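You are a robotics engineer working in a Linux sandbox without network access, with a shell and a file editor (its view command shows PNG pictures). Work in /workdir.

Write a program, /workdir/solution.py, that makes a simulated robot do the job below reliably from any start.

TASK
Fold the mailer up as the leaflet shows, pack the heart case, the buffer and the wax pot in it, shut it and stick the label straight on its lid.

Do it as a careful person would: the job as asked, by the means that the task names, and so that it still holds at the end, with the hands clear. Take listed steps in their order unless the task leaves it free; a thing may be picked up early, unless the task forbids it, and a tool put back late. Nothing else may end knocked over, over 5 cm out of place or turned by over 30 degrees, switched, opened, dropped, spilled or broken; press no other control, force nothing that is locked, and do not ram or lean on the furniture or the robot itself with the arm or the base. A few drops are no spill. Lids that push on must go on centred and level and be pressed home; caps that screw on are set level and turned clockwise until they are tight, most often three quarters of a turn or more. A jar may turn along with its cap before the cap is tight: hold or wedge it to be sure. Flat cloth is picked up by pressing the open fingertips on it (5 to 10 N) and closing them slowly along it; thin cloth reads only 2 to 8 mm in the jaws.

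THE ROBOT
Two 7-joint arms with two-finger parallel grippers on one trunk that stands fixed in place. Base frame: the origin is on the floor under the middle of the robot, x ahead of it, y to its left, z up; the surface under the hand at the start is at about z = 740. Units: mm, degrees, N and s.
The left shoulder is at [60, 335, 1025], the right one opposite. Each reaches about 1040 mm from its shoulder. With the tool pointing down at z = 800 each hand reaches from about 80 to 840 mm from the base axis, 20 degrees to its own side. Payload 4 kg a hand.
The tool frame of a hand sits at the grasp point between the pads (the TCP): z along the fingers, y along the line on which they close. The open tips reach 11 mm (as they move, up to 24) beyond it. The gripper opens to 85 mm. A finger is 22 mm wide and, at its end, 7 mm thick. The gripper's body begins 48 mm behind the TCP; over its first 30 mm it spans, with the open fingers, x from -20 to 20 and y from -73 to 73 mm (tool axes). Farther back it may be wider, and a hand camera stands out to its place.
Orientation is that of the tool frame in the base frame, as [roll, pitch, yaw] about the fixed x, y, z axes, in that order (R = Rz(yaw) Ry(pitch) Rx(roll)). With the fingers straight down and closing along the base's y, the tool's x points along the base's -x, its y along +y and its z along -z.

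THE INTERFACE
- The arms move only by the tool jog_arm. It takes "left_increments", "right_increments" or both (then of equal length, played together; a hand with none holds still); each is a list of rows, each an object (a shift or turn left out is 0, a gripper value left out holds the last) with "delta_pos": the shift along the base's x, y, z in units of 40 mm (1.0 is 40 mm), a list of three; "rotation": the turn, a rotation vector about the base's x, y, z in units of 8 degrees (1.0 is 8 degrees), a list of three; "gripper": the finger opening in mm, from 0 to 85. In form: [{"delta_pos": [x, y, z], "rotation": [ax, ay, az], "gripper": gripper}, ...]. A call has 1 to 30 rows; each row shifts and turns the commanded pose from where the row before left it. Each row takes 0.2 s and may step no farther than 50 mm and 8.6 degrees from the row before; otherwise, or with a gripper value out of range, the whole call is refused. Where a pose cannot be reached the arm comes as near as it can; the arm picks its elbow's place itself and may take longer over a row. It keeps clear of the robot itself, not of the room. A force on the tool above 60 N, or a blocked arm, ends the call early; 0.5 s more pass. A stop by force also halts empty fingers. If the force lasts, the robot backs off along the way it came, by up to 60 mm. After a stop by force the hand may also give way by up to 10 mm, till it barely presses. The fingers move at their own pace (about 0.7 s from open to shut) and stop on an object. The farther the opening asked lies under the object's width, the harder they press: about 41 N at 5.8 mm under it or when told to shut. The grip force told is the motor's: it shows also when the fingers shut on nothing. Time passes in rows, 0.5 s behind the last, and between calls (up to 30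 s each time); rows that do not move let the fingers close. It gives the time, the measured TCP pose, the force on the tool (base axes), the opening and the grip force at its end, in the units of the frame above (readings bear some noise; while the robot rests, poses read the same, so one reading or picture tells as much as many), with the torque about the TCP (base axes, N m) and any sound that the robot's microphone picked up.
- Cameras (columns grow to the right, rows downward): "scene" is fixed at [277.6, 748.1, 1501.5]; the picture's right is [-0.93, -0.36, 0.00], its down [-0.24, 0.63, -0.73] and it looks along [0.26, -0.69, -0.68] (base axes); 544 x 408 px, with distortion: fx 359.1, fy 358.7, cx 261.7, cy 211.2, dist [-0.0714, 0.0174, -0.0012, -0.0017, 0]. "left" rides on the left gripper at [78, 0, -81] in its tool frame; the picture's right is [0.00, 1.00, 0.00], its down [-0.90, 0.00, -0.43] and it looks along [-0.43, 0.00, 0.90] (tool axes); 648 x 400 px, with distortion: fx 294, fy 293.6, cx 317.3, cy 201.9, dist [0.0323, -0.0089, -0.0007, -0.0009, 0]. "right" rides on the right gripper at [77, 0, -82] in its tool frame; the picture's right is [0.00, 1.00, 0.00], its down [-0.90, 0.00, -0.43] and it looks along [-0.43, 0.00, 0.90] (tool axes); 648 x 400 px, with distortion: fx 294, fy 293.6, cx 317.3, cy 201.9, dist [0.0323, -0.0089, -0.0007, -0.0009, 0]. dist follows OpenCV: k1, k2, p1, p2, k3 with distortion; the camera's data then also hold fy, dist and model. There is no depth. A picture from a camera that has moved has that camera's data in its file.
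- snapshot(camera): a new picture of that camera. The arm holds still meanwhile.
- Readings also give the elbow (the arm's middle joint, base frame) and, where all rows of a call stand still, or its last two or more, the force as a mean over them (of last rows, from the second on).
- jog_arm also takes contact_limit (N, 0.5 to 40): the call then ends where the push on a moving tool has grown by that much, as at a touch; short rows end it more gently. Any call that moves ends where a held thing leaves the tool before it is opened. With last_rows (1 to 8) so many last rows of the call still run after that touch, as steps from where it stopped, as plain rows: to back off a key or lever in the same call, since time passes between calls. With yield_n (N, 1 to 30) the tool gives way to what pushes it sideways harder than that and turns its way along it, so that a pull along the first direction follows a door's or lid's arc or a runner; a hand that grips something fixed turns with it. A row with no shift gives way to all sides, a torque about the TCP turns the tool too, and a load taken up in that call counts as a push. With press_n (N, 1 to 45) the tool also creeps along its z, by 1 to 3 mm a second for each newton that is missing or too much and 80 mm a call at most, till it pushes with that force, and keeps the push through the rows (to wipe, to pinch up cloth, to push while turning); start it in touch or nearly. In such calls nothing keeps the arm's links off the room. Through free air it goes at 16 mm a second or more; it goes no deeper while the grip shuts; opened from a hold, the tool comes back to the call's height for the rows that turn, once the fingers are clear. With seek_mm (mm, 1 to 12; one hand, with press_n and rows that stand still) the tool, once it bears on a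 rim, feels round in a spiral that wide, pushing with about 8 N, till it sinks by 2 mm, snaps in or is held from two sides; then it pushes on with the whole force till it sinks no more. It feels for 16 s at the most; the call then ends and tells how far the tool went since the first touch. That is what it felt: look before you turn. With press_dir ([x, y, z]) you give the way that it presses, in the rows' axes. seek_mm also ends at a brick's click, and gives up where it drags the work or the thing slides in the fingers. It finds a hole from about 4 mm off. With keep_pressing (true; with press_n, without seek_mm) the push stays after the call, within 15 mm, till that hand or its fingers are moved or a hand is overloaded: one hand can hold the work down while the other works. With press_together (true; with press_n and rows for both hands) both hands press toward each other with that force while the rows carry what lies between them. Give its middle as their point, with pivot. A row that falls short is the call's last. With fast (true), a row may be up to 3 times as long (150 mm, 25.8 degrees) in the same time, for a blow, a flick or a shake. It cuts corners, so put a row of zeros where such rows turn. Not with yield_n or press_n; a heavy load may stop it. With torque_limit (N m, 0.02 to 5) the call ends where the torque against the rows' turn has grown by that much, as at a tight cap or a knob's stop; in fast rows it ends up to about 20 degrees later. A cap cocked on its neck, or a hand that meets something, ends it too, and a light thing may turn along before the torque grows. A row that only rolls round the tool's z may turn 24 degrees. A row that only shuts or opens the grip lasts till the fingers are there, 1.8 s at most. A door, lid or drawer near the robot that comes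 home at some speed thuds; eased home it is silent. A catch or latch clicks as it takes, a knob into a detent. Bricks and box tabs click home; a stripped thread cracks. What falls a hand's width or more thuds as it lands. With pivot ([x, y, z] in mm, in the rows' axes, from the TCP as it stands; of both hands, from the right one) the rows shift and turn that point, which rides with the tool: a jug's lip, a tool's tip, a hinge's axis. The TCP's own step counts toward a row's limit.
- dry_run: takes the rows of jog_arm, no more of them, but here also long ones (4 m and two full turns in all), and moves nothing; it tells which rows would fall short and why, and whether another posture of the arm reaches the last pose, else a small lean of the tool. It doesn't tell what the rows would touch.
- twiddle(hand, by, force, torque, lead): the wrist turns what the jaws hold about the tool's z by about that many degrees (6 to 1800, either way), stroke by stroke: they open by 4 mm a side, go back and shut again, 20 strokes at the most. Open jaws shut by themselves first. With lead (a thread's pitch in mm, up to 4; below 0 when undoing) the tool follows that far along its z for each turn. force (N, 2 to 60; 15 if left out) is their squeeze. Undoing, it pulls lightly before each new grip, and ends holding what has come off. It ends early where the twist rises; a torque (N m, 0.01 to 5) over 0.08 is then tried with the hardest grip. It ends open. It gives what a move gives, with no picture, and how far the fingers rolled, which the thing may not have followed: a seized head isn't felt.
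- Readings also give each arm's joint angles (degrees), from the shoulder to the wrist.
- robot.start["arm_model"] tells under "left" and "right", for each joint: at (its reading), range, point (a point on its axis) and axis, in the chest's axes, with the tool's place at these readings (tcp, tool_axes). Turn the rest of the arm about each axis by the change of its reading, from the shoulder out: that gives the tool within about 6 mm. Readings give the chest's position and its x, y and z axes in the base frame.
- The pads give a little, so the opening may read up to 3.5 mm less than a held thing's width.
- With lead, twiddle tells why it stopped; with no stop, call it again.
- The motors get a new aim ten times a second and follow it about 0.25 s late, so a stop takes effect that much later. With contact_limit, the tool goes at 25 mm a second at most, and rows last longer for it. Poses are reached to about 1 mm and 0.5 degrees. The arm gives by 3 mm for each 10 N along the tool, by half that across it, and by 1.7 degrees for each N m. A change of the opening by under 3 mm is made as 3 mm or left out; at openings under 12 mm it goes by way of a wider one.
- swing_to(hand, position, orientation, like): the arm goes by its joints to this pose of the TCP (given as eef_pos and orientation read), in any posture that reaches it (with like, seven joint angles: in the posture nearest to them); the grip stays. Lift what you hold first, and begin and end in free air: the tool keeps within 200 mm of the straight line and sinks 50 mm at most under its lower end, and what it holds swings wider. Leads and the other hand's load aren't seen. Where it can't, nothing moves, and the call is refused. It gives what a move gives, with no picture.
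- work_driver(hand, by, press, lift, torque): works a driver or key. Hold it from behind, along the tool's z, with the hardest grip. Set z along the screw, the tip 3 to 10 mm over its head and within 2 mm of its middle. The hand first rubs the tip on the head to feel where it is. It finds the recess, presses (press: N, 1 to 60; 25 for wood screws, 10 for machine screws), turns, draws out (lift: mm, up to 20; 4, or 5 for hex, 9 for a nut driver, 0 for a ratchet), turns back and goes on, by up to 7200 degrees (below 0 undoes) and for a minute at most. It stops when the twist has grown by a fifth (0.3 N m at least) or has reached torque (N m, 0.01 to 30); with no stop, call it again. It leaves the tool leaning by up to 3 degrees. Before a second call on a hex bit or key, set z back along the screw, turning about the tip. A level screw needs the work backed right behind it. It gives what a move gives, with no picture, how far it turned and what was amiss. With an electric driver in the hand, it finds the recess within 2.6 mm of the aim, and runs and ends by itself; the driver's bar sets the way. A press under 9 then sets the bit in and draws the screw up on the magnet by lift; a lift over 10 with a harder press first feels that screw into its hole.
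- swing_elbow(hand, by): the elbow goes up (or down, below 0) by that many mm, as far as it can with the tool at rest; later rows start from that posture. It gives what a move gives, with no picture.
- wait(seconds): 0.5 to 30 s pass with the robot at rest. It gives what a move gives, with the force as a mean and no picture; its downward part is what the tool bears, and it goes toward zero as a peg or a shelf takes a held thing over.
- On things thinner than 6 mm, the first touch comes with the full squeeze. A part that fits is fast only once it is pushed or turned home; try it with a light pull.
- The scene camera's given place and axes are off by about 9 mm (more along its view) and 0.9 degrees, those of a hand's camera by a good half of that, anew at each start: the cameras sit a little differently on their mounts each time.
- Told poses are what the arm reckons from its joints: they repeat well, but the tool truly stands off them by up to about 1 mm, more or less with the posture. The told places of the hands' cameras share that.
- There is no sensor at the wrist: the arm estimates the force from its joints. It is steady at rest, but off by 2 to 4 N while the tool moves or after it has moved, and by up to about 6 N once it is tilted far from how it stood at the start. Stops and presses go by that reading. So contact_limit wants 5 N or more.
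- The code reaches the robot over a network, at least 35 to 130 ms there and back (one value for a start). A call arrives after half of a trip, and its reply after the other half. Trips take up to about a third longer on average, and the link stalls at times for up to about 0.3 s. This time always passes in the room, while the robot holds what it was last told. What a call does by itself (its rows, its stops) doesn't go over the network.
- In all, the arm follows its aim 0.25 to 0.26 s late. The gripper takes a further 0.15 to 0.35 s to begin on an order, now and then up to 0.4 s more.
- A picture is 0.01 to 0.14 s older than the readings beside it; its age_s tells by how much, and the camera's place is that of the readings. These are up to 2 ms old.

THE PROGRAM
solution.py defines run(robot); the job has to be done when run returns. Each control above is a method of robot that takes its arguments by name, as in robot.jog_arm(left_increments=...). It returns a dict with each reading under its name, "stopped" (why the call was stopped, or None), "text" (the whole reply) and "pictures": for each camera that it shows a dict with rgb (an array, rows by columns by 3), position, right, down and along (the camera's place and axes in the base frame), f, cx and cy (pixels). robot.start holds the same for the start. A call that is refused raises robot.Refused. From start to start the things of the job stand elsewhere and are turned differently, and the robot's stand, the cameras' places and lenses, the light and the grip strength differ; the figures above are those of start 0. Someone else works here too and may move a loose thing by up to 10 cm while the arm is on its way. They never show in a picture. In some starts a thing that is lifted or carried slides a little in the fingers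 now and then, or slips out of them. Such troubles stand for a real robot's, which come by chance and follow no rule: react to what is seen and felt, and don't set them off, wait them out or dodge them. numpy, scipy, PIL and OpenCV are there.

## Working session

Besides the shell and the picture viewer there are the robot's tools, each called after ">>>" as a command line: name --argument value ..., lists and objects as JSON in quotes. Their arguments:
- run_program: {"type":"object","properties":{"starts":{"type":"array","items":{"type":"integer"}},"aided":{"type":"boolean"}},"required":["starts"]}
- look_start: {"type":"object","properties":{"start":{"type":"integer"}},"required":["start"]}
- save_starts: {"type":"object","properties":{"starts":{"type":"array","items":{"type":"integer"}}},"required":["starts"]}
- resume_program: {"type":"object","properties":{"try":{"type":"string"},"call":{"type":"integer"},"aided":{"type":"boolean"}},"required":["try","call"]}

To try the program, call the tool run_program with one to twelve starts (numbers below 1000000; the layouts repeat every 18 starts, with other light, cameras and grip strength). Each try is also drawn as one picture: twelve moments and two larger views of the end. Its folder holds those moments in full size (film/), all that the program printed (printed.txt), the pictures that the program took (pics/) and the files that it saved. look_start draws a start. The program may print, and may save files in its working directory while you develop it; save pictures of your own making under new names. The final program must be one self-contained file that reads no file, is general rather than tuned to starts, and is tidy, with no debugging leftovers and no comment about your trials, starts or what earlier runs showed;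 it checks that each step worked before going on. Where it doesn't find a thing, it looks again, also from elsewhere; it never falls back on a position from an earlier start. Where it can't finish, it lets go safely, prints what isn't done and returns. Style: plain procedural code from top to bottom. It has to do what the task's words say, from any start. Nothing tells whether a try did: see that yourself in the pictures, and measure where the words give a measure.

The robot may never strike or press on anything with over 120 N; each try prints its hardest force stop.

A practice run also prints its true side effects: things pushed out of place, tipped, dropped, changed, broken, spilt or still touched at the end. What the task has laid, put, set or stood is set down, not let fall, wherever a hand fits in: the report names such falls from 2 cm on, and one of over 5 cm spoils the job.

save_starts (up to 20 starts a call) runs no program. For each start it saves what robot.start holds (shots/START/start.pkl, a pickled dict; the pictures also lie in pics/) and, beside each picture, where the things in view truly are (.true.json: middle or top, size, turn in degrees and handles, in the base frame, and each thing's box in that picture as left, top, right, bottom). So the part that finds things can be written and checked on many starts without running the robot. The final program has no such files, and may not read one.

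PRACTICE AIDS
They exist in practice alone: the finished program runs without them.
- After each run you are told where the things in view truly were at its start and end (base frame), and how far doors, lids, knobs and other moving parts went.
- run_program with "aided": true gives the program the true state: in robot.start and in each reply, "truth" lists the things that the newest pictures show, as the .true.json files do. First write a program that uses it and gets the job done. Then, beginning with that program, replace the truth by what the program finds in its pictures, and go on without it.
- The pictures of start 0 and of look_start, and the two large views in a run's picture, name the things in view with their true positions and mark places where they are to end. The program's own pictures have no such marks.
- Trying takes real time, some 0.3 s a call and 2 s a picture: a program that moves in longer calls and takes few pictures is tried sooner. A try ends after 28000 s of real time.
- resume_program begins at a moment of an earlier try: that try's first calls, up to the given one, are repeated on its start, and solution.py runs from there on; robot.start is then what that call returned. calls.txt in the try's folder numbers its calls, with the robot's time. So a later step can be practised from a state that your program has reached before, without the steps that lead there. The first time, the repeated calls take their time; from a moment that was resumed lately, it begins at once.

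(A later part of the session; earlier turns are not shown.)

```bash
cd /workdir; cat src/22_find.py src/25_survey.py src/30_fold.py
```

```text
def search_blank(pictures):
    """The rough frame of the flat blank: its shape is matched to the card in a top view."""
    centre, pitch = (560, 0, 0), 5
    views = np.array([top_view(picture, centre, CARD, 660, pitch) for picture in pictures])
    votes = np.where(is_card(views), 1, np.where(views.max(axis=3) > 60, -1, 0)).sum(axis=0)
    matches = []
    for angle in range(-60, 61, 2):
        shape = np.zeros((141, 141), np.uint8)
        for solid in BLANK:
            cv2.fillConvexPoly(shape, cv2.convexHull(np.int32(rz(angle).apply(solid)[:, 1::-1] / pitch + 70.5)), 1)
        template = 2.0 * shape - cv2.dilate(shape, np.ones((9, 9), np.uint8))
        score = cv2.matchTemplate(np.float32(np.sign(votes)), np.float32(template), cv2.TM_CCORR)
        row, column = np.unravel_index(score.argmax(), score.shape)
        matches.append((score.max() / shape.sum(), (row + 70) * pitch - 660, (column + 70) * pitch - 660, angle))
    share, x, y, angle = max(matches)
    return (centre[0] + x, centre[1] + y, angle) if share > 0.55 else None


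def colour_masks(picture, name):
    """Masks that may hold the named thing."""
    rgb = picture["rgb"]
    plain = rgb[(np.ptp(rgb, axis=2) < 0.25 * rgb.max(axis=2)) & (rgb.max(axis=2) > 70)]
    tint = np.median(plain / plain.mean(axis=1, keepdims=True), axis=0) if len(plain) else 1
    red, green, blue = np.moveaxis(rgb / tint, 2, 0)
    if name == "wax pot":
        return [(blue < part * green) & (green > 0.68 * red) & (green < red) & (red > 50) for part in (0.45, 0.65)]
    if name == "buffer":
        return [(blue < part * red) & (blue < 0.9 * green) & (green < 0.8 * red) & (red > 35) for part in (0.5, 0.7)]
    white = np.minimum(np.minimum(red, green), 1.15 * blue)
    return [white > level for level in 255 * 0.93 ** np.arange(1, 16)]


def red_print(picture, hull):
    """The pixels of red print within a hull."""
    rows, columns = np.nonzero(cv2.fillConvexPoly(np.zeros(picture["teal"].shape, np.uint8), hull, 1))
    redness = -picture["teal"][rows, columns]
    red = redness > max(np.percentile(redness, 95), np.median(redness) + 10)
    return np.c_[columns[red], rows[red]]


def on_level(picture, pixels, height):
    """Where the rays through these pixels meet a level above the table."""
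    matrix = np.array([[picture["f"], 0, picture["cx"]], [0, picture["fy"], picture["cy"]], [0, 0, 1]])
    rays = cv2.undistortPoints(np.float32(pixels)[:, None], matrix, np.array(picture["dist"]))[:, 0]
    rays = np.c_[rays, np.ones(len(rays))] @ np.array([picture["right"], picture["down"], picture["along"]])
    x, y, z = picture["position"]
    return (x, y) + rays[:, :2] * (z - TABLE - height) / np.maximum(-rays[:, 2:], 0.1)


def fit_solid(picture, hull, solid, guess):
    """The frame in which a solid looks like this hull, and the misfit in pixels."""
    ways = np.c_[cos(np.arange(0, 360, 10)), sin(np.arange(0, 360, 10))]
    extent = (hull @ ways.T).max(axis=0) + 0.4
    fit = least_squares(lambda frame: (project(picture, placed(solid, frame)) @ ways.T).max(axis=0) - extent,
                        guess, loss="soft_l1")
    return tuple(fit.x), np.sqrt(np.mean(fit.fun ** 2))


def find(picture, name, base=0):
    """The frame of a thing that the picture shows whole, or None.  Red print is at its +u end."""
    solid = SOLID[name] + (0, 0, base)
    size, top = np.sort(np.ptp(solid[:, :2], axis=0)), solid[:, 2].max()
    fits = [(0.035, None)]
    for mask in colour_masks(picture, name):
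        for contour in cv2.findContours(np.uint8(mask), cv2.RETR_LIST, cv2.CHAIN_APPROX_SIMPLE)[0]:
            hull = cv2.convexHull(contour)[:, 0]
            area = cv2.contourArea(hull)
            if area < 150 or cv2.contourArea(contour, oriented=True) > -0.7 * area:
                continue
            centre, sides, angle = cv2.minAreaRect(np.float32(on_level(picture, hull, top)))
            if np.abs(np.sort(sides) - size - 3).max() > 15:
                continue
            if name in ("heart case", "label"):
                marks = red_print(picture, hull)
                if len(marks) < 0.02 * area:
                    continue
                dx, dy = np.median(on_level(picture, marks, top), axis=0) - centre
                angle += 90 * np.round((np.degrees(np.arctan2(dy, dx)) - angle) / 90)
            elif sides[1] > sides[0]:
                angle += 90
            (x, y, angle), misfit = fit_solid(picture, hull, solid, (*centre, angle))
            fits.append((misfit / np.sqrt(area), (x, y, (angle + 180) % 360 - 180)))
    return min(fits, key=lambda fit: fit[0])[1]


def clutter(pictures):
    """Base points at the left where no picture shows the bare table or the card."""
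    centre, half, pitch = (600, 350, 0), 400, 8
    views = np.array([top_view(picture, centre, 0, half, pitch) for picture in pictures])
    bare = is_card(views).any(axis=0)
    for view in views:
        plain = view[(np.ptp(view, axis=2) < 0.25 * view.max(axis=2)) & (view.max(axis=2) > 70)]
        shade = view / (np.median(plain, axis=0) if len(plain) else 999)
        bare |= (np.ptp(shade, axis=2) < 0.12) & (shade[..., 1] > 0.65) & (shade[..., 1] < 1.35)
    taken = cv2.morphologyEx(np.uint8(~bare), cv2.MORPH_OPEN, np.ones((2, 2), np.uint8))
    return np.argwhere(taken) * pitch - half + centre[:2]


# ---------------------------------------------------------------- looking round

REST = [0, 15, -20, 90, 5, 75, 150]
LOOKOUTS = [(400, 250), (520, 330), (330, 380), (540, 170), (480, 480)]


def go_to_lookout(side, index=0):
    """Raise a hand high over its own side of the table."""
    x, y = LOOKOUTS[index]
    pose = to_frame(to_base(at(x, side * y, 340, rz(25 * side), 85), BASE), S.frame)
    swing(HAND[side], pose, REST)
    if opening(HAND[side]) < 80:
        grip(HAND[side], 85)


def seek(side, name):
    """Look for a thing from one place after another."""
    for index in range(len(LOOKOUTS)):
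        go_to_lookout(side, index)
        frame = find(look(HAND[side]), name)
        if frame:
            return frame
    raise Trouble(f"the {name} is nowhere to be seen")


def refit(hands, solids, others=(), tolerance=0):
    """Correct the mailer's frame, if it is off by more than the tolerance in new pictures.

    Returns False if the mailer is not where it was thought to be.
    """
    frame, _, share = fit_card([look(hand) for hand in hands], solids, others)
    if share > 0.45 and np.linalg.norm(np.subtract(frame, S.frame) * (1, 1, 2)) > tolerance:
        S.frame = frame
    return share > 0.45


def survey_blank():
    """Find the flat blank, and calibrate both hand cameras on its outline."""
    views = [(at(60, 130, 280, lean(25, 0, 90), 85), at(60, -130, 280, lean(25, 0, 90, -1), 85)),
             (at(40, 110, 230, ry(-20) * lean(25, 0, 180), 85), at(-120, -130, 230, g=85))]
    for index in range(3):
        go_to_lookout(1, index)
        go_to_lookout(-1, index)
        pictures = [look(hand) for hand in HANDS]
        blank = search_blank(pictures)
        if not blank:
            continue
        S.frame = (*blank[:2], 0)
        for left, right in views:
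            move(left, right)
            pictures += [look(hand) for hand in HANDS]
        S.frame = blank
        frame, mounts, share = fit_card(pictures, BLANK, calibrate=True)
        if share > 0.6:
            S.frame, S.mount = frame, mounts
            return pictures
    raise Trouble("the flat mailer is nowhere to be seen")


def survey():
    """Find the blank, the things, the label and whatever else stands near."""
    pictures = survey_blank()
    S.where = {}
    for name in SOLID:
        side = -1 if name == "label" else 1
        sights = (find(picture, name) for picture in pictures[side < 0::2] + pictures[side > 0::2])
        S.where[name] = next(filter(None, sights), None) or seek(side, name)
    points = clutter(pictures[::2])
    apart = [np.linalg.norm(points - S.where[name][:2], axis=1) > RADIUS[name] + 25 for name in THINGS]
    S.clutter = points[np.all(apart, axis=0) & (gap_to(points, FLAT, S.frame) > 15)]


# ---------------------------------------------------------------- folding the walls

HOLD = rx(10) * rz(-90)
PIN = lean(45, 0, 180)


def rolled(pose, angle, edge=149):
    """A pose tipped with the mailer about one of its side edges."""
    return turned(pose, np.array([0, -edge * np.sign(angle), 0]), rx(angle))


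def front_grip(roll=0):
    return rolled(at(-59, -30, 42, HOLD), roll)


def back_grip(angle, roll=0, g=0, out=0):
    pose = at(114 + out * sin(15), 80 + out * cos(15), CARD / 2, lean(90, 15, 180), g=0)
    return jaws(rolled(turned(pose, np.array([59, 0, CARD / 2]), ry(-angle)), roll), g)


def holds_card(hand):
    return 1.5 < opening(hand) < 6


def crease_front_wall():
    """The left hand pins the floor; the right one lifts the wall's edge and folds it far over."""
    g, y = 50, 28.5
    move(left=at(35, 43, -12, PIN), right=at(-152, 0, 0, rz(-5), g), step=9)
    move(right=at(-135, y, 0, rz(-5), g, y), step=4)
    under = rz(5) * rx(10)
    move(right=[at(-140, -y, 0, rz(-5) * rx(10), g, -y), at(-134, -y, 0.3, under, g, -y)], turn=3)
    arc = [at(u, 0, w, g=g) for u, w in [(-100, 48), (-70, 58), (-48, 56), (-30, 47), (-17, 33), (-14, 27)]]
    move(right=[at(-131, -y, 14, under, g, -y), at(-120, -y, 30, under, g, -y)] + arc, step=14)
    pause(7)
    move(right=[at(-48, 0, 56, g=54), at(-90, 0, 65, g=54)], step=20)


def raise_front_wall():
    """Fold up the front wall and take hold of it; False if the blank has to be sought anew."""
    move(at(40, 150, 210, lean(20, 0, 150)), at(-150, -10, 150, g=85))
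    swing("left", at(45, 120, 200, lean(30, 0, 180)), [0, 45, -15, 90, 10, 50, -30])
    if not refit(["right"], BLANK):
        return False
    move([at(45, 45, 110, PIN), at(45, 42, 16, PIN)], [at(-155, 0, 100, g=50), at(-155, 0, 12, g=50)])
    in_place = refit(["left"], BLANK, tolerance=99)
    if in_place:
        crease_front_wall()
    move([at(45, 50, 45, PIN), at(45, 130, 120, PIN)], [at(-90, -10, 110, g=54), at(-62, -60, 210, HOLD, 85)])
    if not (in_place and refit(["right"], FLOOR + BACK, [FRONT_UP])):
        return False
    move(right=[at(-62, -40, 100, HOLD, 72), at(-62, -30, 44, HOLD, 72)], step=35)
    move(right=front_grip(), hold=3)
    if holds_card("right"):
        return True
    move(right=[at(-62, -30, 44, HOLD, 72), at(-62, -60, 210, HOLD, 85)], hold=2)
    return False


def slide_mailer(hand, place):
    """Slide the mailer, held by one wall, to another place on the table."""
    hold = aim(hand)
    move(**{hand: shifted(hold, (0, 0, 2))})
    S.frame = place
    move(**{hand: [shifted(hold, (0, 0, 2)), hold]}, step=20, turn=5)


def raise_back_wall():
    """The right hand tips the blank, so that the left one can take the back wall by its faces."""
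    move(left=back_grip(0, 17, 36, 86), right=front_grip(17), turn=6)
    move(left=back_grip(0, 17, 36), step=30)
    grip("left", 0)
    if not holds_card("left"):
        raise Trouble("the back wall is not in the fingers")
    way = [(15, 17), (30, 16), (45, 13), (60, 9), (75, 4), (90, 0)]
    move(left=[back_grip(*stage) for stage in way], right=[front_grip(roll) for _, roll in way], turn=6)
    move(left=shifted(aim("left"), (0, 0, -4)))
    grip("right", 44)
    move(right=[backed(aim("right"), 65), at(-30, -130, 190, lean(15, 0, 20, -1), 85)])
    refit(["right"], FLOOR, [FRONT_UP, BACK_UP], tolerance=6)


def ear_pose(side, end, angle, out=0):
    """The fingertips behind an ear (end -1 is the front) that is folded by this angle."""
    gap = 11 * abs(cos(angle)) + 4.5 * sin(angle) + CARD / 2 + out
    return at(end * (59 - 38 * sin(angle) + gap * cos(angle)), side * (95 + 38 * cos(angle) + gap * sin(angle)),
              16, lean(50, 0, 0, side))


def fold_ears(side):
    hand, slant = HAND[side], lean(50, 0, 0, side)
    for end in (-1, 1):
        move(**{hand: [at(end * 95, side * 180, 50, slant), ear_pose(side, end, 0, 22)]})
        move(**{hand: [ear_pose(side, end, a) for a in (10, 30, 50, 70, 90, 110, 130, 145, 160)]}, step=14, hold=12)
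        move(**{hand: [ear_pose(side, end, a, 3) for a in (130, 100, 70)] + [at(end * 20, side * 182, 50, slant)]}, step=30)


def wall_turn(side, tilt, pitch=18):
    """The hands' attitude at a side wall; the left one looks away from the right one's camera."""
    return ry(-pitch) * lean(tilt, 0, 180) if side > 0 else lean(tilt, 0, 0, -1)


def wall_pose(side, rise, roll, tilt, g):
    """The outer finger on the inner wall, with the outer wall risen and both top creases rolled."""
    top = np.array([98 + 75 * cos(rise) + 7 * cos(rise + roll), CARD / 2 + 75 * sin(rise) + 7 * sin(rise + roll)])
    angle = rise + 2 * roll
    v, w = top + (42 * cos(angle) + 5 * sin(angle), 42 * sin(angle) - 5 * cos(angle))
    return at(-12, side * v, w, wall_turn(side, tilt, 18 * rise / 90), g, g / 2 + 3.5)


def astride_pose(side, tilt, g, w=72, squeeze=0):
    """The fingers astride the wall's top, the outer one flat against its outside."""
    position, rotation, _ = at(-23.7 if side > 0 else -12, side * 99.35, w, wall_turn(side, tilt), g, -g / 2)
    return position + rotation.apply([0, 0, 38]), rotation, max(6, g - squeeze)


def fold_side_wall(side):
    """Raise the outer wall, roll the inner one over the ears and press its tabs into the slots."""
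    hand, other = HAND[side], HAND[-side]
    hold = aim(other)
    tipped = rolled(hold, 13, 99.5) if side > 0 else rolled(hold, -10)
    low = wall_turn(side, 53, 0)
    move(**{hand: [at(-12, side * 280, 55, low), at(-12, side * 275, 32 if side > 0 else 16, low)], other: [hold, tipped]})
    move(**{hand: at(-12, side * 228, 30 if side > 0 else 16, low)}, step=30)
    move(**{hand: wall_pose(side, 20, 0, 53, 0), other: hold}, turn=4)
    way = [(32, 1, 53, 0), (45, 2, 52, 0), (60, 4, 50, 0), (75, 6, 45, 0), (90, 8, 40, 0)]
    move(**{hand: [wall_pose(side, *stage) for stage in way]}, step=20)
    way = [(14, 36, 12), (20, 32, 24), (26, 29, 36), (32, 26, 48), (38, 23, 58), (45, 20, 62)]
    move(**{hand: [wall_pose(side, 90, *stage) for stage in way]}, step=20)
    move(**{hand: [wall_pose(side, 90, *stage) for stage in [(51, 15, 59), (56, 9, 55), (62, 3, 48)]]}, step=20)
    move(**{hand: [astride_pose(side, -4, 45, 76), astride_pose(side, -10, 41, 74), astride_pose(side, -15, 37)]})
    for tilt, g in [(-12, 31), (-9, 25), (-6, 19), (-3, 14), (0, 9.7)]:
        move(**{hand: astride_pose(side, tilt, g, squeeze=4)})
    latch_side_wall(side)


def latch_side_wall(side):
    """Pinch the doubled wall and stroke it down until both tabs have clicked into their slots."""
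    hand, upright = HAND[side], wall_turn(side, 0)
    S.clicks = 0
    for attempt in range(3):
        move(**{hand: at(-12, side * 94.5, (0.5 if side > 0 else -9.5) - 3 * attempt, upright, 6)}, step=5)
        grip(hand, 20 if S.clicks > 1 else 13)
        move(**{hand: jaws(at(-12, side * 94.5, 40, upright, 13), aim(hand)[2])}, step=20)
        if S.clicks > 1:
            return
        grip(hand, 6)
    raise Trouble(f"the tabs of the {hand} wall have not clicked home")


def level_wall_tops():
    """Both hands let go of the side walls and press their tops level."""
    def pose(side, w, g=0):
        return at(-12, side * 94, w + 3 * (side > 0), wall_turn(side, 0), g)

    move(jaws(aim("left"), 20), jaws(aim("right"), 20), hold=1)
    move(pose(1, 88, 20), pose(-1, 88, 20))
    move(pose(1, 86), pose(-1, 86), hold=2)
    move(*([pose(side, w) for w in (70, 70, 70, 90)] for side in (1, -1)), step=8)


def change_sides():
    """The right hand holds the finished wall, and the left one lets go of the back wall."""
    grip("right", 0)
    move(left=shifted(aim("left"), (0, 0, 4)))
    grip("left", 36)
    move(left=[backed(aim("left"), 95), at(30, 210, 100, lean(65, 0, 180)), at(-20, 210, 90, lean(50, 0, 270)),
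               at(-60, 195, 65, lean(50))])


def fold_walls(place):
    slide_mailer("right", place)
    raise_back_wall()
    fold_ears(-1)
    fold_side_wall(-1)
    change_sides()
    fold_ears(1)
    move(left=[at(0, 230, 90, lean(53, 0, 270)), at(-12, 280, 60, lean(53, 0, 180))])
    fold_side_wall(1)
    level_wall_tops()
```

```bash
cd /workdir; cat src/35_plan.py src/40_pack.py
```

```text
# ---------------------------------------------------------------- making room

# Rectangles (u0, u1, v0, v1) in the mailer's frame.
FLAT = [(-60, 60, -253, 253), (-134, 134, -150, 150), (134, 249, -153, 153), (249, 317, -82, 82)]
SLIDING = FLAT[:1] + [(-62, 134, -150, 150)] + FLAT[2:]
RIGHT_HAND_LOW = [(-190, 125, -300, 0), (0, 150, -250, 0), (-110, 50, -440, 0)]
LEFT_HAND_LOW = [(35, 90, 0, 250)]
TOO_NEAR_TO_GRIP = [(-170, 185, -277, 277)]
FEEDER = np.array([(u, v, 0) for u in np.linspace(-46, 94, 8) for v in np.linspace(-58, 58, 7)])
THINGS = ("heart case", "wax pot", "buffer")
RADIUS = {"heart case": 50, "wax pot": 25, "buffer": 40}


def gap_to(points, zones, frame):
    """How far base points (x, y) lie outside the rectangles of a frame."""
    dx, dy = np.moveaxis(np.subtract(points, frame[:2]), -1, 0)
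    u, v = dx * cos(frame[2]) + dy * sin(frame[2]), dy * cos(frame[2]) - dx * sin(frame[2])
    return np.min([np.max([u0 - u, u - u1, v0 - v, v - v1], axis=0) for u0, u1, v0, v1 in zones], axis=0)


def gap_to_slide(points, place):
    """How far base points stay from the blank while it is slid to a place."""
    return np.min([gap_to(points, SLIDING, frame) for frame in np.linspace(S.frame, place, 5)[1:]], axis=0)


def reach_margin(hand, poses, frame):
    """By how much the wrist stays within the arm's reach at these poses."""
    wrists = placed([backed(pose, 310)[0] for pose in poses], frame)
    distance = np.linalg.norm(wrists - SHOULDER[hand], axis=1)
    return min(distance.min() - 243, 735 - distance.max())


def room(name, points, place=None):
    """The margin by which a thing at these points can be gripped and is clear of the folding."""
    distance = np.linalg.norm(np.subtract(points, SHOULDER["left"][:2]), axis=-1)
    margins = [690 - distance, distance - 290, gap_to(points, TOO_NEAR_TO_GRIP, place or S.frame)]
    margins += [np.linalg.norm(np.subtract(points, S.where[other][:2]), axis=-1) - 92
                for other in THINGS if other != name and other in S.where]
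    if place:
        margins += [gap_to_slide(points, place) - RADIUS[name] - 5, gap_to(points, LEFT_HAND_LOW, place) - RADIUS[name]]
    return np.min(margins, axis=0)


def choose_place():
    """Where to fold the mailer: within both arms' reach, and clear of the label feeder.

    The blank goes no nearer to the leaflet behind it, and only a little towards the table's edge.
    """
    left = [back_grip(0, 17, 36, 86), ear_pose(1, -1, 0, 22), vee_pose(0, 55, 44, 30), wing_pose(1, 178), wall_pose(1, 0, 0, 53, 0)]
    right = [ear_pose(-1, -1, 0, 22), wing_pose(-1, 178), wall_pose(-1, 0, 0, 53, 0)]
    feeder = placed(FEEDER, S.where["label"])[:, :2]
    x0, y0, _ = S.frame
    farthest = placed(TUCK, S.frame)[:, 0].max()

    def cost(place):
        reach = min(reach_margin("left", left, place), reach_margin("right", right, place))
        clear = min(gap_to(feeder, RIGHT_HAND_LOW, place).min(), gap_to_slide(feeder, place).min())
        beyond = placed(TUCK, place)[:, 0].max() - farthest
        lacks = np.maximum(0, [22 - reach, 10 - clear, beyond - 5])
        wishes = np.maximum(0, [45 - reach, 30 - clear, abs(place[2] - 3) * 2])
        in_the_way = sum(room(name, S.where[name][:2], place) < 0 for name in THINGS)
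        return 20 * lacks.sum() + wishes.sum() + 25 * in_the_way + 0.3 * np.hypot(place[0] - x0, place[1] - y0)

    return min(((x0 + dx, y, angle) for dx in range(-45, 16, 15) for y in range(-100, 161, 13)
                for angle in (-4, 0, 4, 8, 12)), key=cost)


def free_spot(name, place):
    """The nearest spot with room for a thing and a straight way to it, and what it lacks of that."""
    start = np.array(S.where[name][:2])
    spots = start + np.mgrid[-240:241:12, -120:281:12].reshape(2, -1).T
    ways = np.linspace(start, spots, 7)
    others = [S.where[other][:2] for other in THINGS if other != name and other in S.where]
    to_things = np.min([np.linalg.norm(ways - other, axis=2) for other in others] + [np.full(ways.shape[:2], 999)], axis=0)
    to_card = gap_to(ways, FLAT if place else [(-60, 60, -100, 100)], S.frame)
    to_clutter = KDTree(S.clutter).query(ways)[0]
    lacks = [12 - room(name, spots, place), min(S.near_edge, start[0]) - spots[:, 0], 65 - to_clutter[-1]]
    lacks += [min(wanted, gaps[0, 0]) - gaps.min(axis=0)
              for wanted, gaps in [(85, to_things), (RADIUS[name], to_card), (RADIUS[name], to_clutter)]]
    lack = np.maximum(0, lacks).sum(axis=0)
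    best = np.argmin(10 * lack + np.linalg.norm(spots - start, axis=1))
    return spots[best], lack[best]


def polar(point, side=1):
    """The distance and the bearing of a base point from a shoulder."""
    dx, dy = np.subtract(point[:2], SHOULDER[HAND[side]][:2])
    return np.hypot(dx, dy), np.degrees(np.arctan2(dy, dx))


def over(point, w, turn, g=0):
    """A pose over a base point, with a turn about the base's axes."""
    return to_frame(to_base(at(*point[:2], w, turn, g), BASE), S.frame)


def reaching(point, w, g=0, side=1, roll=90):
    """A hand over a base point; it leans towards its shoulder if the point lies far away."""
    distance, bearing = polar(point, side)
    return over(point, w, rz(bearing) * ry(-np.interp(distance, [350, 800], [0, 35])) * rz(roll * side), g)


def look_closely(name, side=1, roll=90):
    """Bring a hand over a thing and find it anew, until it lies where it was expected."""
    for _ in range(4):
        expected = S.where[name]
        move(**{HAND[side]: backed(reaching(expected, SOLID[name][:, 2].max(), 85, side, roll), 130)})
        S.where[name] = find(look(HAND[side]), name) or seek(side, name)
        if np.linalg.norm(np.subtract(S.where[name], expected)[:2]) < 25:
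            return
    raise Trouble(f"the {name} does not lie still")


def draw_aside(name, place=None):
    """Press the shut fingers on a thing and draw it over the table to where it has room."""
    height = SOLID[name][:, 2].max()
    start, (spot, _) = S.where[name], free_spot(name, place)
    move(left=[reaching(start, height + 25), reaching(start, height + 8)], hold=1)
    move(left=[reaching(start, height - 5), reaching(spot, height - 5), reaching(spot, height + 8)], step=12)
    S.where[name] = (*spot, start[2])
    look_closely(name)


def clear_table(place):
    """Draw aside the things that are in the way, the easiest one first."""
    for _ in range(6):
        cramped = [name for name in THINGS if room(name, S.where[name][:2], place) < 0]
        if not cramped:
            return
        name = min(cramped, key=lambda name: free_spot(name, place)[1])
        look_closely(name)
        draw_aside(name, place)


def fold_mailer():
    for _ in range(4):
        survey()
        S.near_edge = S.frame[0] - 90
        place = choose_place()
        clear_table(place)
        if raise_front_wall():
            return fold_walls(place)
    raise Trouble("the front wall does not stand up")


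# ---------------------------------------------------------------- packing

# width in the fingers, angle of the hand to the thing, tilt of the hand as it grips
GRIP = {"heart case": (56, 0, 6), "wax pot": (50, None, 19), "buffer": (70, 90, 0)}
# attitude of the hand and the way of its fingertips down into the box
STOW = {"heart case": (ry(-6), [(-5, -20, 105), (3, -20, 80), (3, -20, 8.5)]),
        "wax pot": (ry(-19), [(0, 22, 115), (20, 22, 90), (27, 22, 11.5)]),
        "buffer": (rx(11), [(-23, 14, 110), (-23, 20, 70), (-23, 29, 14.5)])}
LANE = 265


def grip_angle(name):
    """The angle, in the mailer's frame, at which the left hand grips a thing."""
    distance, bearing = polar(S.where[name])
    least = bearing + 15
    if name == "wax pot":
        return least + np.interp(distance, [380, 480], [80, 10]) - S.frame[2]
    return least + (S.where[name][2] + GRIP[name][1] - least) % 180 - S.frame[2]


def holds(name):
    return abs(opening("left") - GRIP[name][0] + 1) < 4


def grip_pose(name, w, g):
    """The left hand over a thing, in the attitude to grip it."""
    width, _, tilt = GRIP[name]
    u, v, _ = local((*S.where[name][:2], TABLE), S.frame)
    return jaws(at(u, v, w + 11 * sin(tilt), rz(grip_angle(name)) * ry(-tilt), width), g)


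def pick_up(name):
    """Grip a thing on the table; False if it has gone from under the hand."""
    width = GRIP[name][0]
    wide = min(85, width + 22)
    look_closely(name)
    if room(name, S.where[name][:2]) < -15:
        draw_aside(name)
    move(left=grip_pose(name, 70, wide))
    expected, S.where[name] = grip_pose(name, 70, wide), find(look("left"), name) or S.where[name]
    shift, turn = difference(expected, grip_pose(name, 70, wide))
    if np.linalg.norm(shift) > 15 or np.linalg.norm(turn) > 15:
        return False
    move(left=[grip_pose(name, 30, wide), grip_pose(name, 5, wide)], step=25)
    if support("left") < 12:
        grip("left", width - 6)
        if holds(name):
            return True
        grip("left", wide)
    move(left=grip_pose(name, 70, wide))
    return False


def stow(name):
    """Carry the gripped thing low round the upright lid and set it down in the box.

    If the way is blocked, the thing is put back where it lay.  False if it was not set down in the box.
    """
    width = GRIP[name][0]
    turn, way = STOW[name]
    gripped = aim("left")
    lifted = shifted(gripped, (0, 0, 28))
    aside = shifted(lifted, (0, max(0, LANE - lifted[0][1]), 0))
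    halfway = at(aside[0][0] / 2, (aside[0][1] + LANE) / 2, 38, rz(grip_angle(name) / 2) * turn, width)
    low = [lifted, aside, halfway, at(-15, LANE, 42, turn, width)]
    high = [at(*point, turn, width) for point in [(-15, 200, 125)] + way]
    done = [gripped]
    try:
        for path, step in [(low, 45), (high[:-1], 45), (high[-1:], 20)]:
            move(left=[jaws(pose, width - 6) for pose in path], step=step, loaded=True)
            if not holds(name):
                raise Trouble(f"the {name} has slipped out")
            done += path
    except Trouble:
        if holds(name):
            move(left=[shifted(aim("left"), (0, 0, 15))] + [jaws(pose, width - 6) for pose in done[::-1]])
            grip("left", width + 14)
        else:
            S.where[name] = (*S.aim["left"][0][:2], 0)
        move(left=shifted(aim("left"), (0, 0, 145 - aim("left")[0][2])))
        return False
    grip("left", width + 6)
    if name == "heart case":
        move(left=at(3, -20, 34, turn, width + 6))
        nudge_heart_case(-12, -41)
    else:
        move(left=[at(*point, turn, width + 6) for point in way[1::-1]], step=30)
    return True


def nudge_heart_case(start, end):
    """Draw the heart case sideways in the box with the shut fingers on its top."""
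    turn = ry(-6)
    move(left=[at(3, start, 34, turn), at(3, start, 27, turn)], hold=2)
    move(left=[at(3, start, 15, turn), at(3, end, 15, turn), at(3, end, 27, turn)], step=8)
    move(left=[at(3, -12, 80, turn), at(-10, 0, 120, turn)])


def packed():
    """The names of the things that show in the box."""
    move(left=[at(-20, min(LANE, aim("left")[0][1]), 140, rz(40), 85), at(15, 0, 130, ry(-5), 85)])
    picture = look("left")
    u, v = np.mgrid[-50:55:2, -84:85:2]
    pixels = project(picture, placed(np.c_[u.ravel(), v.ravel(), np.full(u.size, 19)], S.frame))[None]
    return [name for name in THINGS if 4 * sample(np.uint8(colour_masks(picture, name)[-1]), pixels).sum() > 700]


def pack():
    high = at(-30, 200, 320, rz(140), 85)
    move([backed(aim("left"), 30), high], [backed(aim("right"), 30), at(-20, -250, 200, lean(30, 0, 20, -1))])
    swing("left", at(-30, LANE, 320, rz(90), 85), [0, 15, -20, 90, 5, 75, 80])
    for name in THINGS:
        for _ in range(6):
            if aim("left")[0][1] < 150 or aim("left")[0][2] > 300:
                move(left=at(-15, LANE, 140, rz(80), 85))
            if pick_up(name) and (stow(name) or aim("left")[0][1] < 170 and name in packed()):
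                break
        else:
            raise Trouble(f"the {name} could not be packed")
        del S.where[name]
    move(left=at(-10, -12, 110, ry(-6)))
    nudge_heart_case(-38, -30)
    missing = set(THINGS) - set(packed())
    if missing:
        raise Trouble(f"the box does not show: {', '.join(missing)}")
```

```bash
cd /workdir; cat src/50_shut.py src/60_label.py src/90_run.py; cat dev/t2.py dev/build.py dev/lg.sh dev/lz.py dev/ed.py
```

```text
# ---------------------------------------------------------------- shutting the lid

HINGE = np.array([59, 0, 76.35])
LID = 114


def corner_pose(side, g=0, out=0):
    """The fingers on a top corner of the upright lid."""
    return at(59, side * (58 + out * 0.707), 173 + out * 0.707, lean(45, 0, 270 if side > 0 else 90, side), g)


def wing_pose(side, angle, out=0):
    gap = 11 * abs(cos(angle)) + 3 * sin(angle) + CARD / 2 + out
    return at(59 - 45 * sin(angle) + gap * cos(angle), side * (87 + 45 * cos(angle) + gap * sin(angle)), 136,
              lean(65, -angle / 15, 180 * (side > 0), side))


def fold_wing(side):
    hand, slant = HAND[side], lean(65, 0, 180 * (side > 0), side)
    move(**{hand: [at(20, side * 195, 150, slant), at(90, side * 190, 140, slant), wing_pose(side, 0, 12)]})
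    move(**{hand: [wing_pose(side, a) for a in (10, 30, 50, 70, 90, 110, 130, 145, 160, 170, 178)]}, step=14)
    pause(4)
    move(**{hand: [wing_pose(side, a, 4) for a in (150, 120, 90)] + [at(0, side * 160, 150, slant)]}, step=30)


def take_corner(side):
    hand = HAND[side]
    move(**{hand: [corner_pose(side, 36, 90), corner_pose(side, 36)]})
    grip(hand, 0)


def fold_wings():
    """Each wing is folded flat against the lid while the other hand holds the lid."""
    ready = at(-50, 170, 180, lean(40, 0, 180))
    move([at(-40, 120, 170, lean(20, 0, 90)), ready], at(-20, -170, 210, lean(30, 0, 45, -1), 36))
    swing("left", ready, [-9, 32, -10, 111, -48, 50, 36])
    take_corner(-1)
    fold_wing(1)
    move(left=at(10, 170, 220, lean(55, 0, 225), 36))
    take_corner(1)
    grip("right", 30)
    move(right=[corner_pose(-1, 30, 90), at(10, -190, 200, lean(55, 0, 45, -1))])
    fold_wing(-1)


def steady_pose(w):
    """One finger on top of the right wall."""
    return at(-15, -96, w, lean(35, 0, 0, -1), 14, 7)


def tuck_grip(angle, g=0, out=0):
    pose = at(59, 58 + out * sin(70), HINGE[2] + LID + 50 + out * cos(70), lean(70, 0, 270), g)
    return turned(turned(pose, HINGE + (0, 0, LID), ry(-angle)), HINGE, ry(angle / 20))


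def vee_pose(lid, tuck, g=None, out=0):
    """One finger on the tuck flap and the other behind the lid, at these two fold angles."""
    angle = lid + tuck
    gap = CARD / 2 + out + 7 * max(0, cos(angle))
    u = 59 - LID * sin(lid) - 36 * sin(angle) + gap * cos(angle)
    w = HINGE[2] + LID * cos(lid) + 36 * cos(angle) + gap * sin(angle)
    if g is None:
        g = 59 - (w - HINGE[2]) * sin(lid) / cos(lid) + CARD / 2 / cos(lid) - u
    return at(u, 0, w, rz(90), g, g / 2)


def lid_pose(angle, radius, g, tilt=0):
    """The rear finger on the lid, this far from its hinge."""
    return at(59 - radius * sin(angle) + CARD / 2 * cos(angle), 0, HINGE[2] + radius * cos(angle) + CARD / 2 * sin(angle),
              ry(-tilt) * rz(90), g, -g / 2)


def crease_tuck_flap():
    move(right=[steady_pose(110), steady_pose(82)])
    move(right=steady_pose(62), step=6)
    grip("left", 24)
    move(left=[corner_pose(1, 24, 60), tuck_grip(0, 30, 50), tuck_grip(0, 30)])
    grip("left", 0)
    move(left=[tuck_grip(a) for a in (16, 32, 48, 64, 80, 94)], hold=10)
    move(left=[tuck_grip(a) for a in (80, 66, 52)])
    grip("left", 24)
    move(left=[tuck_grip(52, 24, 55), at(0, 110, 270, lean(35, 0, 150), 40), at(10, 20, 270, lean(8, 0, 95), 44), vee_pose(0, 55, 44, 30)])


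def tuck_in():
    """Bring the lid down with the flap bent under it, so that the flap enters behind the front wall."""
    way = [(0, 60, 44), (5, 75, 44), (9, 90, 42), (14, 100), (25, 105), (37, 111), (46, 116)]
    move(left=[vee_pose(*stage) for stage in way], step=14)
    move(left=[turned(vee_pose(46, 116), HINGE, ry(-a)) for a in (7, 14, 20)])
    for stage in [(68, 74, 48, 15), (74, 78, 52, 8)]:
        move(left=lid_pose(*stage), step=10)
    move(left=[lid_pose(80, 82, 52)] + [lid_pose(a, 85, 50) for a in (86, 90, 93, 96)], step=6)
    pause(3)
    move(left=shifted(aim("left"), (0, 0, 30)), step=10)


def shut_lid():
    fold_wings()
    crease_tuck_flap()
    tuck_in()
    move(left=at(20, 150, 200, lean(30, 0, 150), 85))
    move(right=[steady_pose(110), at(0, -120, 200, lean(15, 0, 20, -1), 85)])
    refit(["right"], [BOX])


# ---------------------------------------------------------------- the label

TOP = 77.7
LABEL_V = -20


def label_grip(angle, u, v, w, swivel, g=0, out=0):
    """The fingers on the label's front left corner, which is bent up about (u, w) by this angle.

    The label's middle line is at v.  The swivel takes the wrist out to the right.
    """
    radius = 13 + 11 * abs(sin(swivel))
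    turn = ry(angle) * rz(swivel) * ry(-90) * rz(-90)
    return backed(at(u - radius * cos(angle), v + 34 + 8 * sin(max(0, swivel)), w + radius * sin(angle), turn, g), out)


def choose_swivel(feeder):
    """The least swivel with which the wrist is not too near the shoulder."""
    def margin(swivel):
        return min(reach_margin("right", [label_grip(28, -15.2, 0, 75, swivel, 32, 40)], feeder),
                   reach_margin("right", [label_grip(48, -13.2, LABEL_V, TOP, swivel, 12, 55)], S.frame))
    return max(range(-30, 61, 5), key=lambda swivel: min(margin(swivel), 32) - abs(swivel) / 100)


def peel_label():
    """Take the label's overhanging edge, bend it up and peel the label off the feeder."""
    look_closely("label", -1, 45)
    swivel = choose_swivel(S.where["label"])
    box, S.frame = S.frame, S.where["label"]
    front = label_grip(28, -15.2, 0, 75, swivel, 32)
    move(right=[shifted(label_grip(50, -15.2, 0, 75, swivel, 32), (-70, 0, 80)), shifted(front, (-40, 0, 8))])
    move(right=front, step=15)
    grip("right", 0)
    move(right=label_grip(68, -15.2, 0, 75, swivel), turn=6, loaded=True)
    arc = [label_grip(68, 15.1 - 30.3 * cos(a), 0, 75 + 30.3 * sin(a), swivel) for a in (15, 30, 45, 60)]
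    move(right=arc + [label_grip(68, 15, 0, 130, swivel), label_grip(60, 15, 0, 200, swivel)], step=8, loaded=True)
    S.frame = box
    return swivel


def lay_label(swivel):
    """Roll the label down on the lid from its far edge, and let go once the left hand holds it."""
    def pose(angle, u, w, g=0, out=0):
        return label_grip(angle, u, LABEL_V, w, swivel, g, out)

    press = lean(45, -10, 180)
    move([at(10, 90, 130, press), at(10, 71, 92, press)], [pose(58, 20, 200), pose(55, 23, 150)], loaded=True)
    move(left=at(10, 76, 73, press), step=8)
    way = [(55, 23, 132), (55, 10, 122), (55, -1, 110), (53, -8, 98), (50, -12, 87), (48, -13.2, 80), (48, -13.2, TOP)]
    move(right=[pose(*stage) for stage in way], step=8)
    move(left=[at(10, 71, 92, press), at(34, 8, 92, press), at(34, 14, 73, press)], step=15)
    move(right=pose(48, -13.2, TOP, 12, 4), hold=2)
    move(right=pose(48, -13.2, TOP, 12, 22), step=4)
    move(right=pose(48, -13.2, TOP, 12, 57), step=10)
    move(left=[at(34, 8, 92, press), at(10, 71, 92, press), at(10, 76, 73, press)], step=15)


def smooth_label():
    turn = ry(-15) * lean(10, 0, 0, -1)
    move(right=[at(-20, -30, 130, turn), at(2, LABEL_V, 90, turn)])
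    spots = [(2, 0), (2, 33), (32, 33), (32, 0), (32, -33), (2, -33), (-28, 33), (-28, 0), (-28, -33)]
    for u, v in spots:
        above, down = at(u, LABEL_V + v, 87, turn), at(u, LABEL_V + v, TOP - 4, turn)
        move(right=[above, down, down, down, above], step=12)
    move(left=shifted(aim("left"), (0, 0, 30)), right=at(0, LABEL_V, 130, turn))
    move(at(10, 190, 170, lean(45, -10, 180)), backed(reaching(S.frame, TOP, 85, -1, 10), 135))


def stick_label():
    swivel = peel_label()
    lay_label(swivel)
    smooth_label()
    print(local([*find(look("right"), "label", TOP - 75)[:2], TABLE], S.frame))


# ---------------------------------------------------------------- the job

STEPS = [("fold the mailer", fold_mailer), ("pack it", pack), ("shut it", shut_lid), ("label it", stick_label)]


def run(robot):
    begin(robot)
    for index, (_, step) in enumerate(STEPS):
        try:
            step()
        except (Trouble, robot.Refused) as trouble:
            print(f"Stopped, because {trouble}. Not done: {', '.join(name for name, _ in STEPS[index:])}.")
            return
    print("The mailer is folded, packed, shut and labelled.")
def marked(name):
    f=globals()[name]
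    def g(*a,**k):
        D.k+=1; mark(f'{name}{D.k}'); return f(*a,**k)
    globals()[name]=g
    for i,(n,s) in enumerate(STEPS):
        if s is f: STEPS[i]=(n,g)
for _n in 'raise_front_wall draw_aside fold_walls raise_back_wall fold_side_wall change_sides pack pick_up shut_lid crease_tuck_flap stick_label lay_label'.split(): marked(_n)
def told(name):
    f=globals()[name]
    def g(*a,**k):
        r=f(*a,**k)
        if name=='fit_card': say('   fit',np.round(r[0],1),f'{r[2]:.2f}',truth_frame() if 'mailer' in D.T else '')
        elif name=='find':
            t=D.T.get(a[1])
            if r or sys._getframe(1).f_code.co_name!='<genexpr>': say('   find',a[1],r and np.round(r,1),t and (t['centre'],t['yaw'],t['tilt']))
        elif name=='packed': say('   packed',r)
        else: say('  ',name,np.round(r,1))
        return r
    globals()[name]=g
for _n in 'packed fit_card find choose_place choose_swivel'.split(): told(_n)
_run=run
def run(robot):
    robot=Spy(robot)
    if BLOB: restore(robot,BLOB); rest()
    else: _run(robot)
# build.py [body.py [mark.pkl]] -> solution.py ; no args = the final program
import sys,glob,pickle,base64
src=''.join(open(f).read() for f in sorted(glob.glob('/workdir/src/*.py')))
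if len(sys.argv)>1:
    model=pickle.load(open('/workdir/shots/0/start.pkl','rb'))['arm_model']
    blob=base64.b64encode(open(sys.argv[2],'rb').read()).decode() if len(sys.argv)>2 else None
    kin=open('/workdir/dev/kin.py').read()
    src+=f"\n_k={{}}; exec({kin!r},_k); clearance=_k['clearance']\nMODEL={model!r}\nBLOB={blob!r}\n"+open('/workdir/dev/tail.py').read()+open(sys.argv[1]).read()
open('/workdir/solution.py','w').write(src)
#!/bin/bash
# lg.sh run from to [width]
awk -v a=$2 -v b=$3 '/^#/{n=substr($1,2)+0} n>=a&&n<=b&&!/^   J/' /workdir/runs/$1/log.txt | sed -E "s/ ?(left|right) joints allow[^]]*\] ?\|?//g" | grep -v -x "   !!" | cut -c1-${4:-230}
from PIL import Image
import numpy as np,glob,sys
run=sorted(glob.glob('/workdir/runs/*'))[-1]
fs=sorted(f for f in glob.glob(run+'/pics/*_left.png') if '000_' not in f)[-12:]
M=Image.new('RGB',(1400,350*((len(fs)+3)//4)))
for i,f in enumerate(fs):
    im=Image.open(f).convert('RGB').rotate(180).crop((60,110,350,400)).resize((350,350),Image.LANCZOS)
    a=(np.array(im)/255.)**0.65*255
    M.paste(Image.fromarray(a.astype(np.uint8)),((i%4)*350,(i//4)*350))
M.save('/tmp/a.png')
def sub(f,a,b):
    s=open('/workdir/src/'+f).read(); assert s.count(a)>=1,(f,a); open('/workdir/src/'+f,'w').write(s.replace(a,b))
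def cut(f,a,b,new):
    s=open('/workdir/src/'+f).read(); i=s.index(a); j=s.index(b,i+1) if b else len(s); open('/workdir/src/'+f,'w').write(s[:i]+new+s[j:])
```

```bash
cd /workdir; cat dev/tail.py; for s in 10 14; do echo == $s; grep -n MARK runs/069_start$s/log.txt; tail -n 40 runs/069_start$s/log.txt | grep -v '^   J' | cut -c1-220; done
```

```text
# ================= development aids (not part of the final program)
import pickle, sys, time, base64
np.set_printoptions(suppress=True, linewidth=200)
D = SimpleNamespace(n=0, T={}, moved=[], was={}, seen=[], k=0, log=open('log.txt', 'w'))
def say(*a):
    print(*a, file=D.log, flush=True)
def note(r):
    for t in r.get('truth', []) or []:
        o = D.T.get(t['name'])
        if o and t['name'] in SOLID and (np.linalg.norm(np.subtract(o['centre'], t['centre'])) > 2.5 or abs(o['yaw'] - t['yaw']) > 2): D.moved.append(f"{t['name'][0]}{np.round(local(t['centre'], S.frame)).astype(int).tolist()}{t['yaw'] - S.frame[2]:.0f}/{t['tilt']}".replace(' ', ''))
        D.T[t['name']] = t
    D.seen = [t['name'] for t in r.get('truth', []) or []]
def truth_frame(name='mailer'):
    t = D.T[name]; return (t['centre'][0], t['centre'][1], (t['yaw'] + 270) % 360 - 180)
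def line(kind, who, r):
    s = f"#{D.n} t{r['time_s']:.0f} {who}:"
    for h in HANDS:
        g = r[h + '_opening']; R = Rotation.from_euler('xyz', r[h + '_orientation'], degrees=True)
        tip = local(np.array(r[h + '_eef_pos']) + R.apply([0, 0, np.sqrt(57**2 - (g / 2 - 6)**2) - 32.7]), S.frame)
        new = f" {h[0].upper()}{np.round(tip, 1).tolist()} g{g:.1f} F{np.round(rz(-S.frame[2]).apply(r[h + '_wrist_force'])).astype(int).tolist()}"
        now = np.r_[r[h + '_eef_pos'], g, np.array(r[h + '_wrist_force']) / 3]
        if np.abs(now - D.was.get(h, 0)).max() > 1: s += new; D.was[h] = now
    gp = clearance(MODEL, r); s = s.replace(', ', ',') + (' gap%.0f/%.0f' % gp) * int(min(gp) < 25)
    if 'mailer' in D.T:
        m = D.T['mailer']; short = lambda n: ''.join(w[0] for w in n.split()[1:]) if n != 'mailer lid' else 'lid'
        s += f" |{np.array(m['centre']).astype(int).tolist()}{m['yaw'] + 90:.0f}/{m.get('tilt')} ".replace(', ', ',') + ' '.join(f"{short(n)}={D.T[n]['now']:.0f}" for n in sorted(D.seen) if 'now' in D.T[n] and abs(D.T[n]['now'] - D.was.get(n, 0)) > 1.5)
        D.was.update({n: D.T[n]['now'] for n in D.seen if 'now' in D.T[n] and abs(D.T[n]['now'] - D.was.get(n, 0)) > 1.5})
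    say(s, *D.moved); D.moved = []
    say('   J', *[str(np.round(r[h + '_joint angles']).astype(int).tolist()).replace(' ', '') + str(np.round(r[h + '_elbow']).astype(int).tolist()).replace(' ', '') for h in HANDS])
    extra = [l for l in r['text'].split('\n') if l and 'joints allow' not in l and not l.startswith(('left_', 'right_', 'chest', 'time_s', 'stops so'))]
    if extra: say('   !!', ' | '.join(extra)[:300])
class Spy:
    def __init__(self, robot): self.robot = robot; self.start = robot.start; self.Refused = robot.Refused; note(robot.start)
    def __getattr__(self, name):
        def call(**kw):
            f = sys._getframe(1)
            while f.f_code.co_name in ('move', 'grip', 'pause', 'swing', 'look'): f = f.f_back
            r = getattr(self.robot, name)(**kw); D.n += 1; note(r)
            if name == 'snapshot':
                pic = dict(r['pictures'][kw['camera']]); pic['truth'] = r.get('truth'); pic['hand'] = kw['camera']; pic['who'] = f.f_code.co_name; pic['frame'] = S.frame; pic['mount'] = S.mount
                pic['reading'] = {k: v for k, v in S.reading.items() if k not in ('pictures', 'truth')}
                pickle.dump(pic, open(f'pic{D.n:03d}.pkl', 'wb')); say(f'#{D.n} pic', kw['camera'], f.f_code.co_name)
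            elif name != 'dry_run': line(name, f.f_code.co_name, r)
            return r
        return call
def mark(tag):
    d = {k: v for k, v in vars(S).items() if k not in ('robot', 'reading', 'aim')}
    d['aim'] = {h: (p, r.as_quat(), g) for h, (p, r, g) in S.aim.items()}
    pickle.dump((D.n, d), open(f'mark_{tag}.pkl', 'wb')); say('MARK', tag, D.n)
def restore(robot, blob):
    begin(robot)
    D.n, d = pickle.loads(base64.b64decode(blob)); vars(S).update(d)
    S.aim = {h: (p, Rotation.from_quat(q), g) for h, (p, q, g) in d['aim'].items()}
== 10
25:MARK draw_aside1 12
34:MARK raise_front_wall2 16
65:MARK fold_walls3 31
70:MARK raise_back_wall4 33
99:MARK fold_side_wall5 47
134:MARK change_sides6 63
159:MARK fold_side_wall7 75
#82 t163 fold_side_wall: L[-10.0,92.3,33.8] g37.2 F[-1,-2,2] |[489,-48,742]4/0 liw=62
#83 t164 fold_side_wall: L[-10.4,92.8,34.1] g28.8 F[-1,-1,1] |[489,-47,742]4/0 liw=84 low=90 lwt=82
#84 t166 fold_side_wall: L[-11.1,94.9,34.3] g20.7 F[0,0,1] R[-11.5,-95.3,40.3] g9.5 F[0,-1,8] |[489,-48,742]4/0 liw=100 lwt=72
#85 t167 fold_side_wall: L[-10.6,95.6,35.1] g13.7 F[1,0,-1] R[-11.8,-96.1,40.4] g9.5 F[0,-1,4] |[489,-49,742]4/0 lwt=80
   !! stopped in row 1 (left hand): the held thing left the tool; the commanded pose is now the measured one
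#86 t168 fold_side_wall: |[488,-48,742]4/0 
   !! heard: click, click
#87 t170 fold_side_wall: L[-11.2,94.7,36.0] g10.4 F[-1,3,-1] |[488,-48,742]4/0 
#88 t171 fold_side_wall: L[-12.1,95.2,35.8] g9.5 F[1,2,-2] R[-12.4,-94.5,40.3] g9.5 F[0,-2,2] |[488,-48,742]4/0 
#89 t173 latch_side_wall: L[-8.5,94.8,13.8] g9.5 F[-1,8,23] |[488,-48,742]4/0 liw=98 lwt=82
#90 t176 latch_side_wall: L[-8.9,95.0,13.8] g13.7 F[0,-1,-1] |[488,-46,741]4/0 
#91 t176 latch_side_wall: L[-12.3,94.6,40.7] g13.7 F[0,0,-2] |[488,-47,742]4/0 
#92 t178 latch_side_wall: L[-12.0,95.1,40.5] g9.5 F[-2,2,-1] |[488,-48,742]4/0 
#93 t180 latch_side_wall: L[-7.8,94.2,12.8] g9.5 F[-2,8,27] |[489,-49,741]4/0 liw=88 lwt=92 rwt=86
#94 t182 latch_side_wall: L[-7.8,95.2,13.0] g13.7 F[1,-1,0] R[-11.9,-93.3,40.4] g9.5 F[-1,0,4] |[488,-46,741]4/0 
#95 t184 latch_side_wall: L[-11.8,94.2,41.3] g13.7 F[0,0,-3] |[489,-47,742]4/0 
#96 t184 latch_side_wall: L[-11.9,95.2,40.8] g9.5 F[-1,1,-2] R[-11.6,-94.9,40.4] g9.5 F[0,-2,4] |[489,-48,742]4/0 
#97 t187 latch_side_wall: L[-8.0,94.9,12.4] g9.5 F[-2,8,31] |[489,-48,741]4/0 liw=86 lwt=94 riw=95
#98 t190 latch_side_wall: L[-8.3,95.5,12.7] g13.7 F[0,1,1] R[-11.7,-93.8,40.3] g9.5 F[0,-2,5] |[489,-47,742]4/0 
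#99 t191 latch_side_wall: L[-11.6,94.5,40.6] g13.7 F[0,1,-2] |[489,-47,742]4/0 
#100 t192 latch_side_wall: L[-12.0,95.1,40.5] g9.5 F[1,3,-1] |[489,-48,741]4/0 
== 14
25:MARK draw_aside1 12
38:MARK draw_aside2 18
51:MARK draw_aside3 24
64:MARK draw_aside4 30
77:MARK draw_aside5 36
86:MARK raise_front_wall6 40
117:MARK fold_walls7 55
122:MARK raise_back_wall8 57
151:MARK fold_side_wall9 71
183:MARK change_sides10 86
208:MARK fold_side_wall11 98
#104 t207 fold_side_wall: L[-11.3,83.1,60.9] g48.4 F[-1,-2,5] |[451,110,741]4/0 liw=18 low=88 lwt=99
#105 t208 fold_side_wall: L[-10.6,92.6,33.8] g37.6 F[-2,0,5] |[451,109,741]4/0 liw=61 low=90
#106 t209 fold_side_wall: L[-11.4,93.1,33.8] g30.8 F[-1,-2,4] |[451,110,742]4/0 liw=75 lwt=89
#107 t211 fold_side_wall: L[-11.2,94.5,34.5] g24.8 F[0,-2,4] |[451,110,741]4/0 liw=90 lwt=79
#108 t213 fold_side_wall: L[-11.2,95.2,34.7] g18.0 F[-1,-2,3] |[451,110,742]4/0 liw=103 lwt=71
#109 t214 fold_side_wall: L[-11.4,96.2,34.9] g10.4 F[-2,1,4] |[451,109,742]4/0 liw=110
#110 t216 fold_side_wall: L[-11.9,96.8,34.6] g9.5 F[0,-1,0] |[451,110,743]4/1 liw=100 lwt=81
   !! heard: click, click
#111 t218 latch_side_wall: L[-9.7,95.9,12.7] g9.5 F[-5,3,31] |[451,109,741]4/0 liw=93 lwt=87
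#112 t221 latch_side_wall: L[-9.7,96.3,13.1] g12.8 F[-1,-2,2] |[451,110,741]4/0 
#113 t222 latch_side_wall: L[-11.7,96.4,39.3] g12.8 F[0,-1,2] |[451,110,741]4/0 
#114 t224 latch_side_wall: L[-11.0,96.7,39.4] g9.5 F[1,-2,2] |[451,110,742]4/0 
#115 t226 latch_side_wall: L[-9.9,96.2,11.9] g9.5 F[-6,2,37] |[451,109,741]4/0 liw=89 lwt=91
#116 t228 latch_side_wall: L[-10.3,96.8,12.5] g12.8 F[0,0,3] |[451,110,742]4/0 
#117 t229 latch_side_wall: L[-11.7,96.2,39.8] g12.8 F[0,-1,2] |[451,110,742]4/0 
#118 t230 latch_side_wall: L[-11.5,96.3,39.1] g9.5 F[0,0,2] |[451,109,742]4/0 
#119 t233 latch_side_wall: L[-9.9,95.9,11.7] g9.5 F[-5,5,46] R[-12.7,-93.9,39.4] g9.5 F[3,-1,1] |[451,109,741]4/0 liw=86 lwt=94
#120 t235 latch_side_wall: L[-10.9,96.9,12.4] g12.8 F[-1,-1,2] R[-12.8,-93.2,39.4] g9.5 F[0,0,1] |[451,110,742]4/0 
#121 t236 latch_side_wall: L[-12.0,96.5,38.9] g12.8 F[0,-1,2] |[451,110,741]4/0 
#122 t237 latch_side_wall: L[-11.8,96.4,39.0] g9.5 F[0,-1,2] |[451,109,742]4/0 
```

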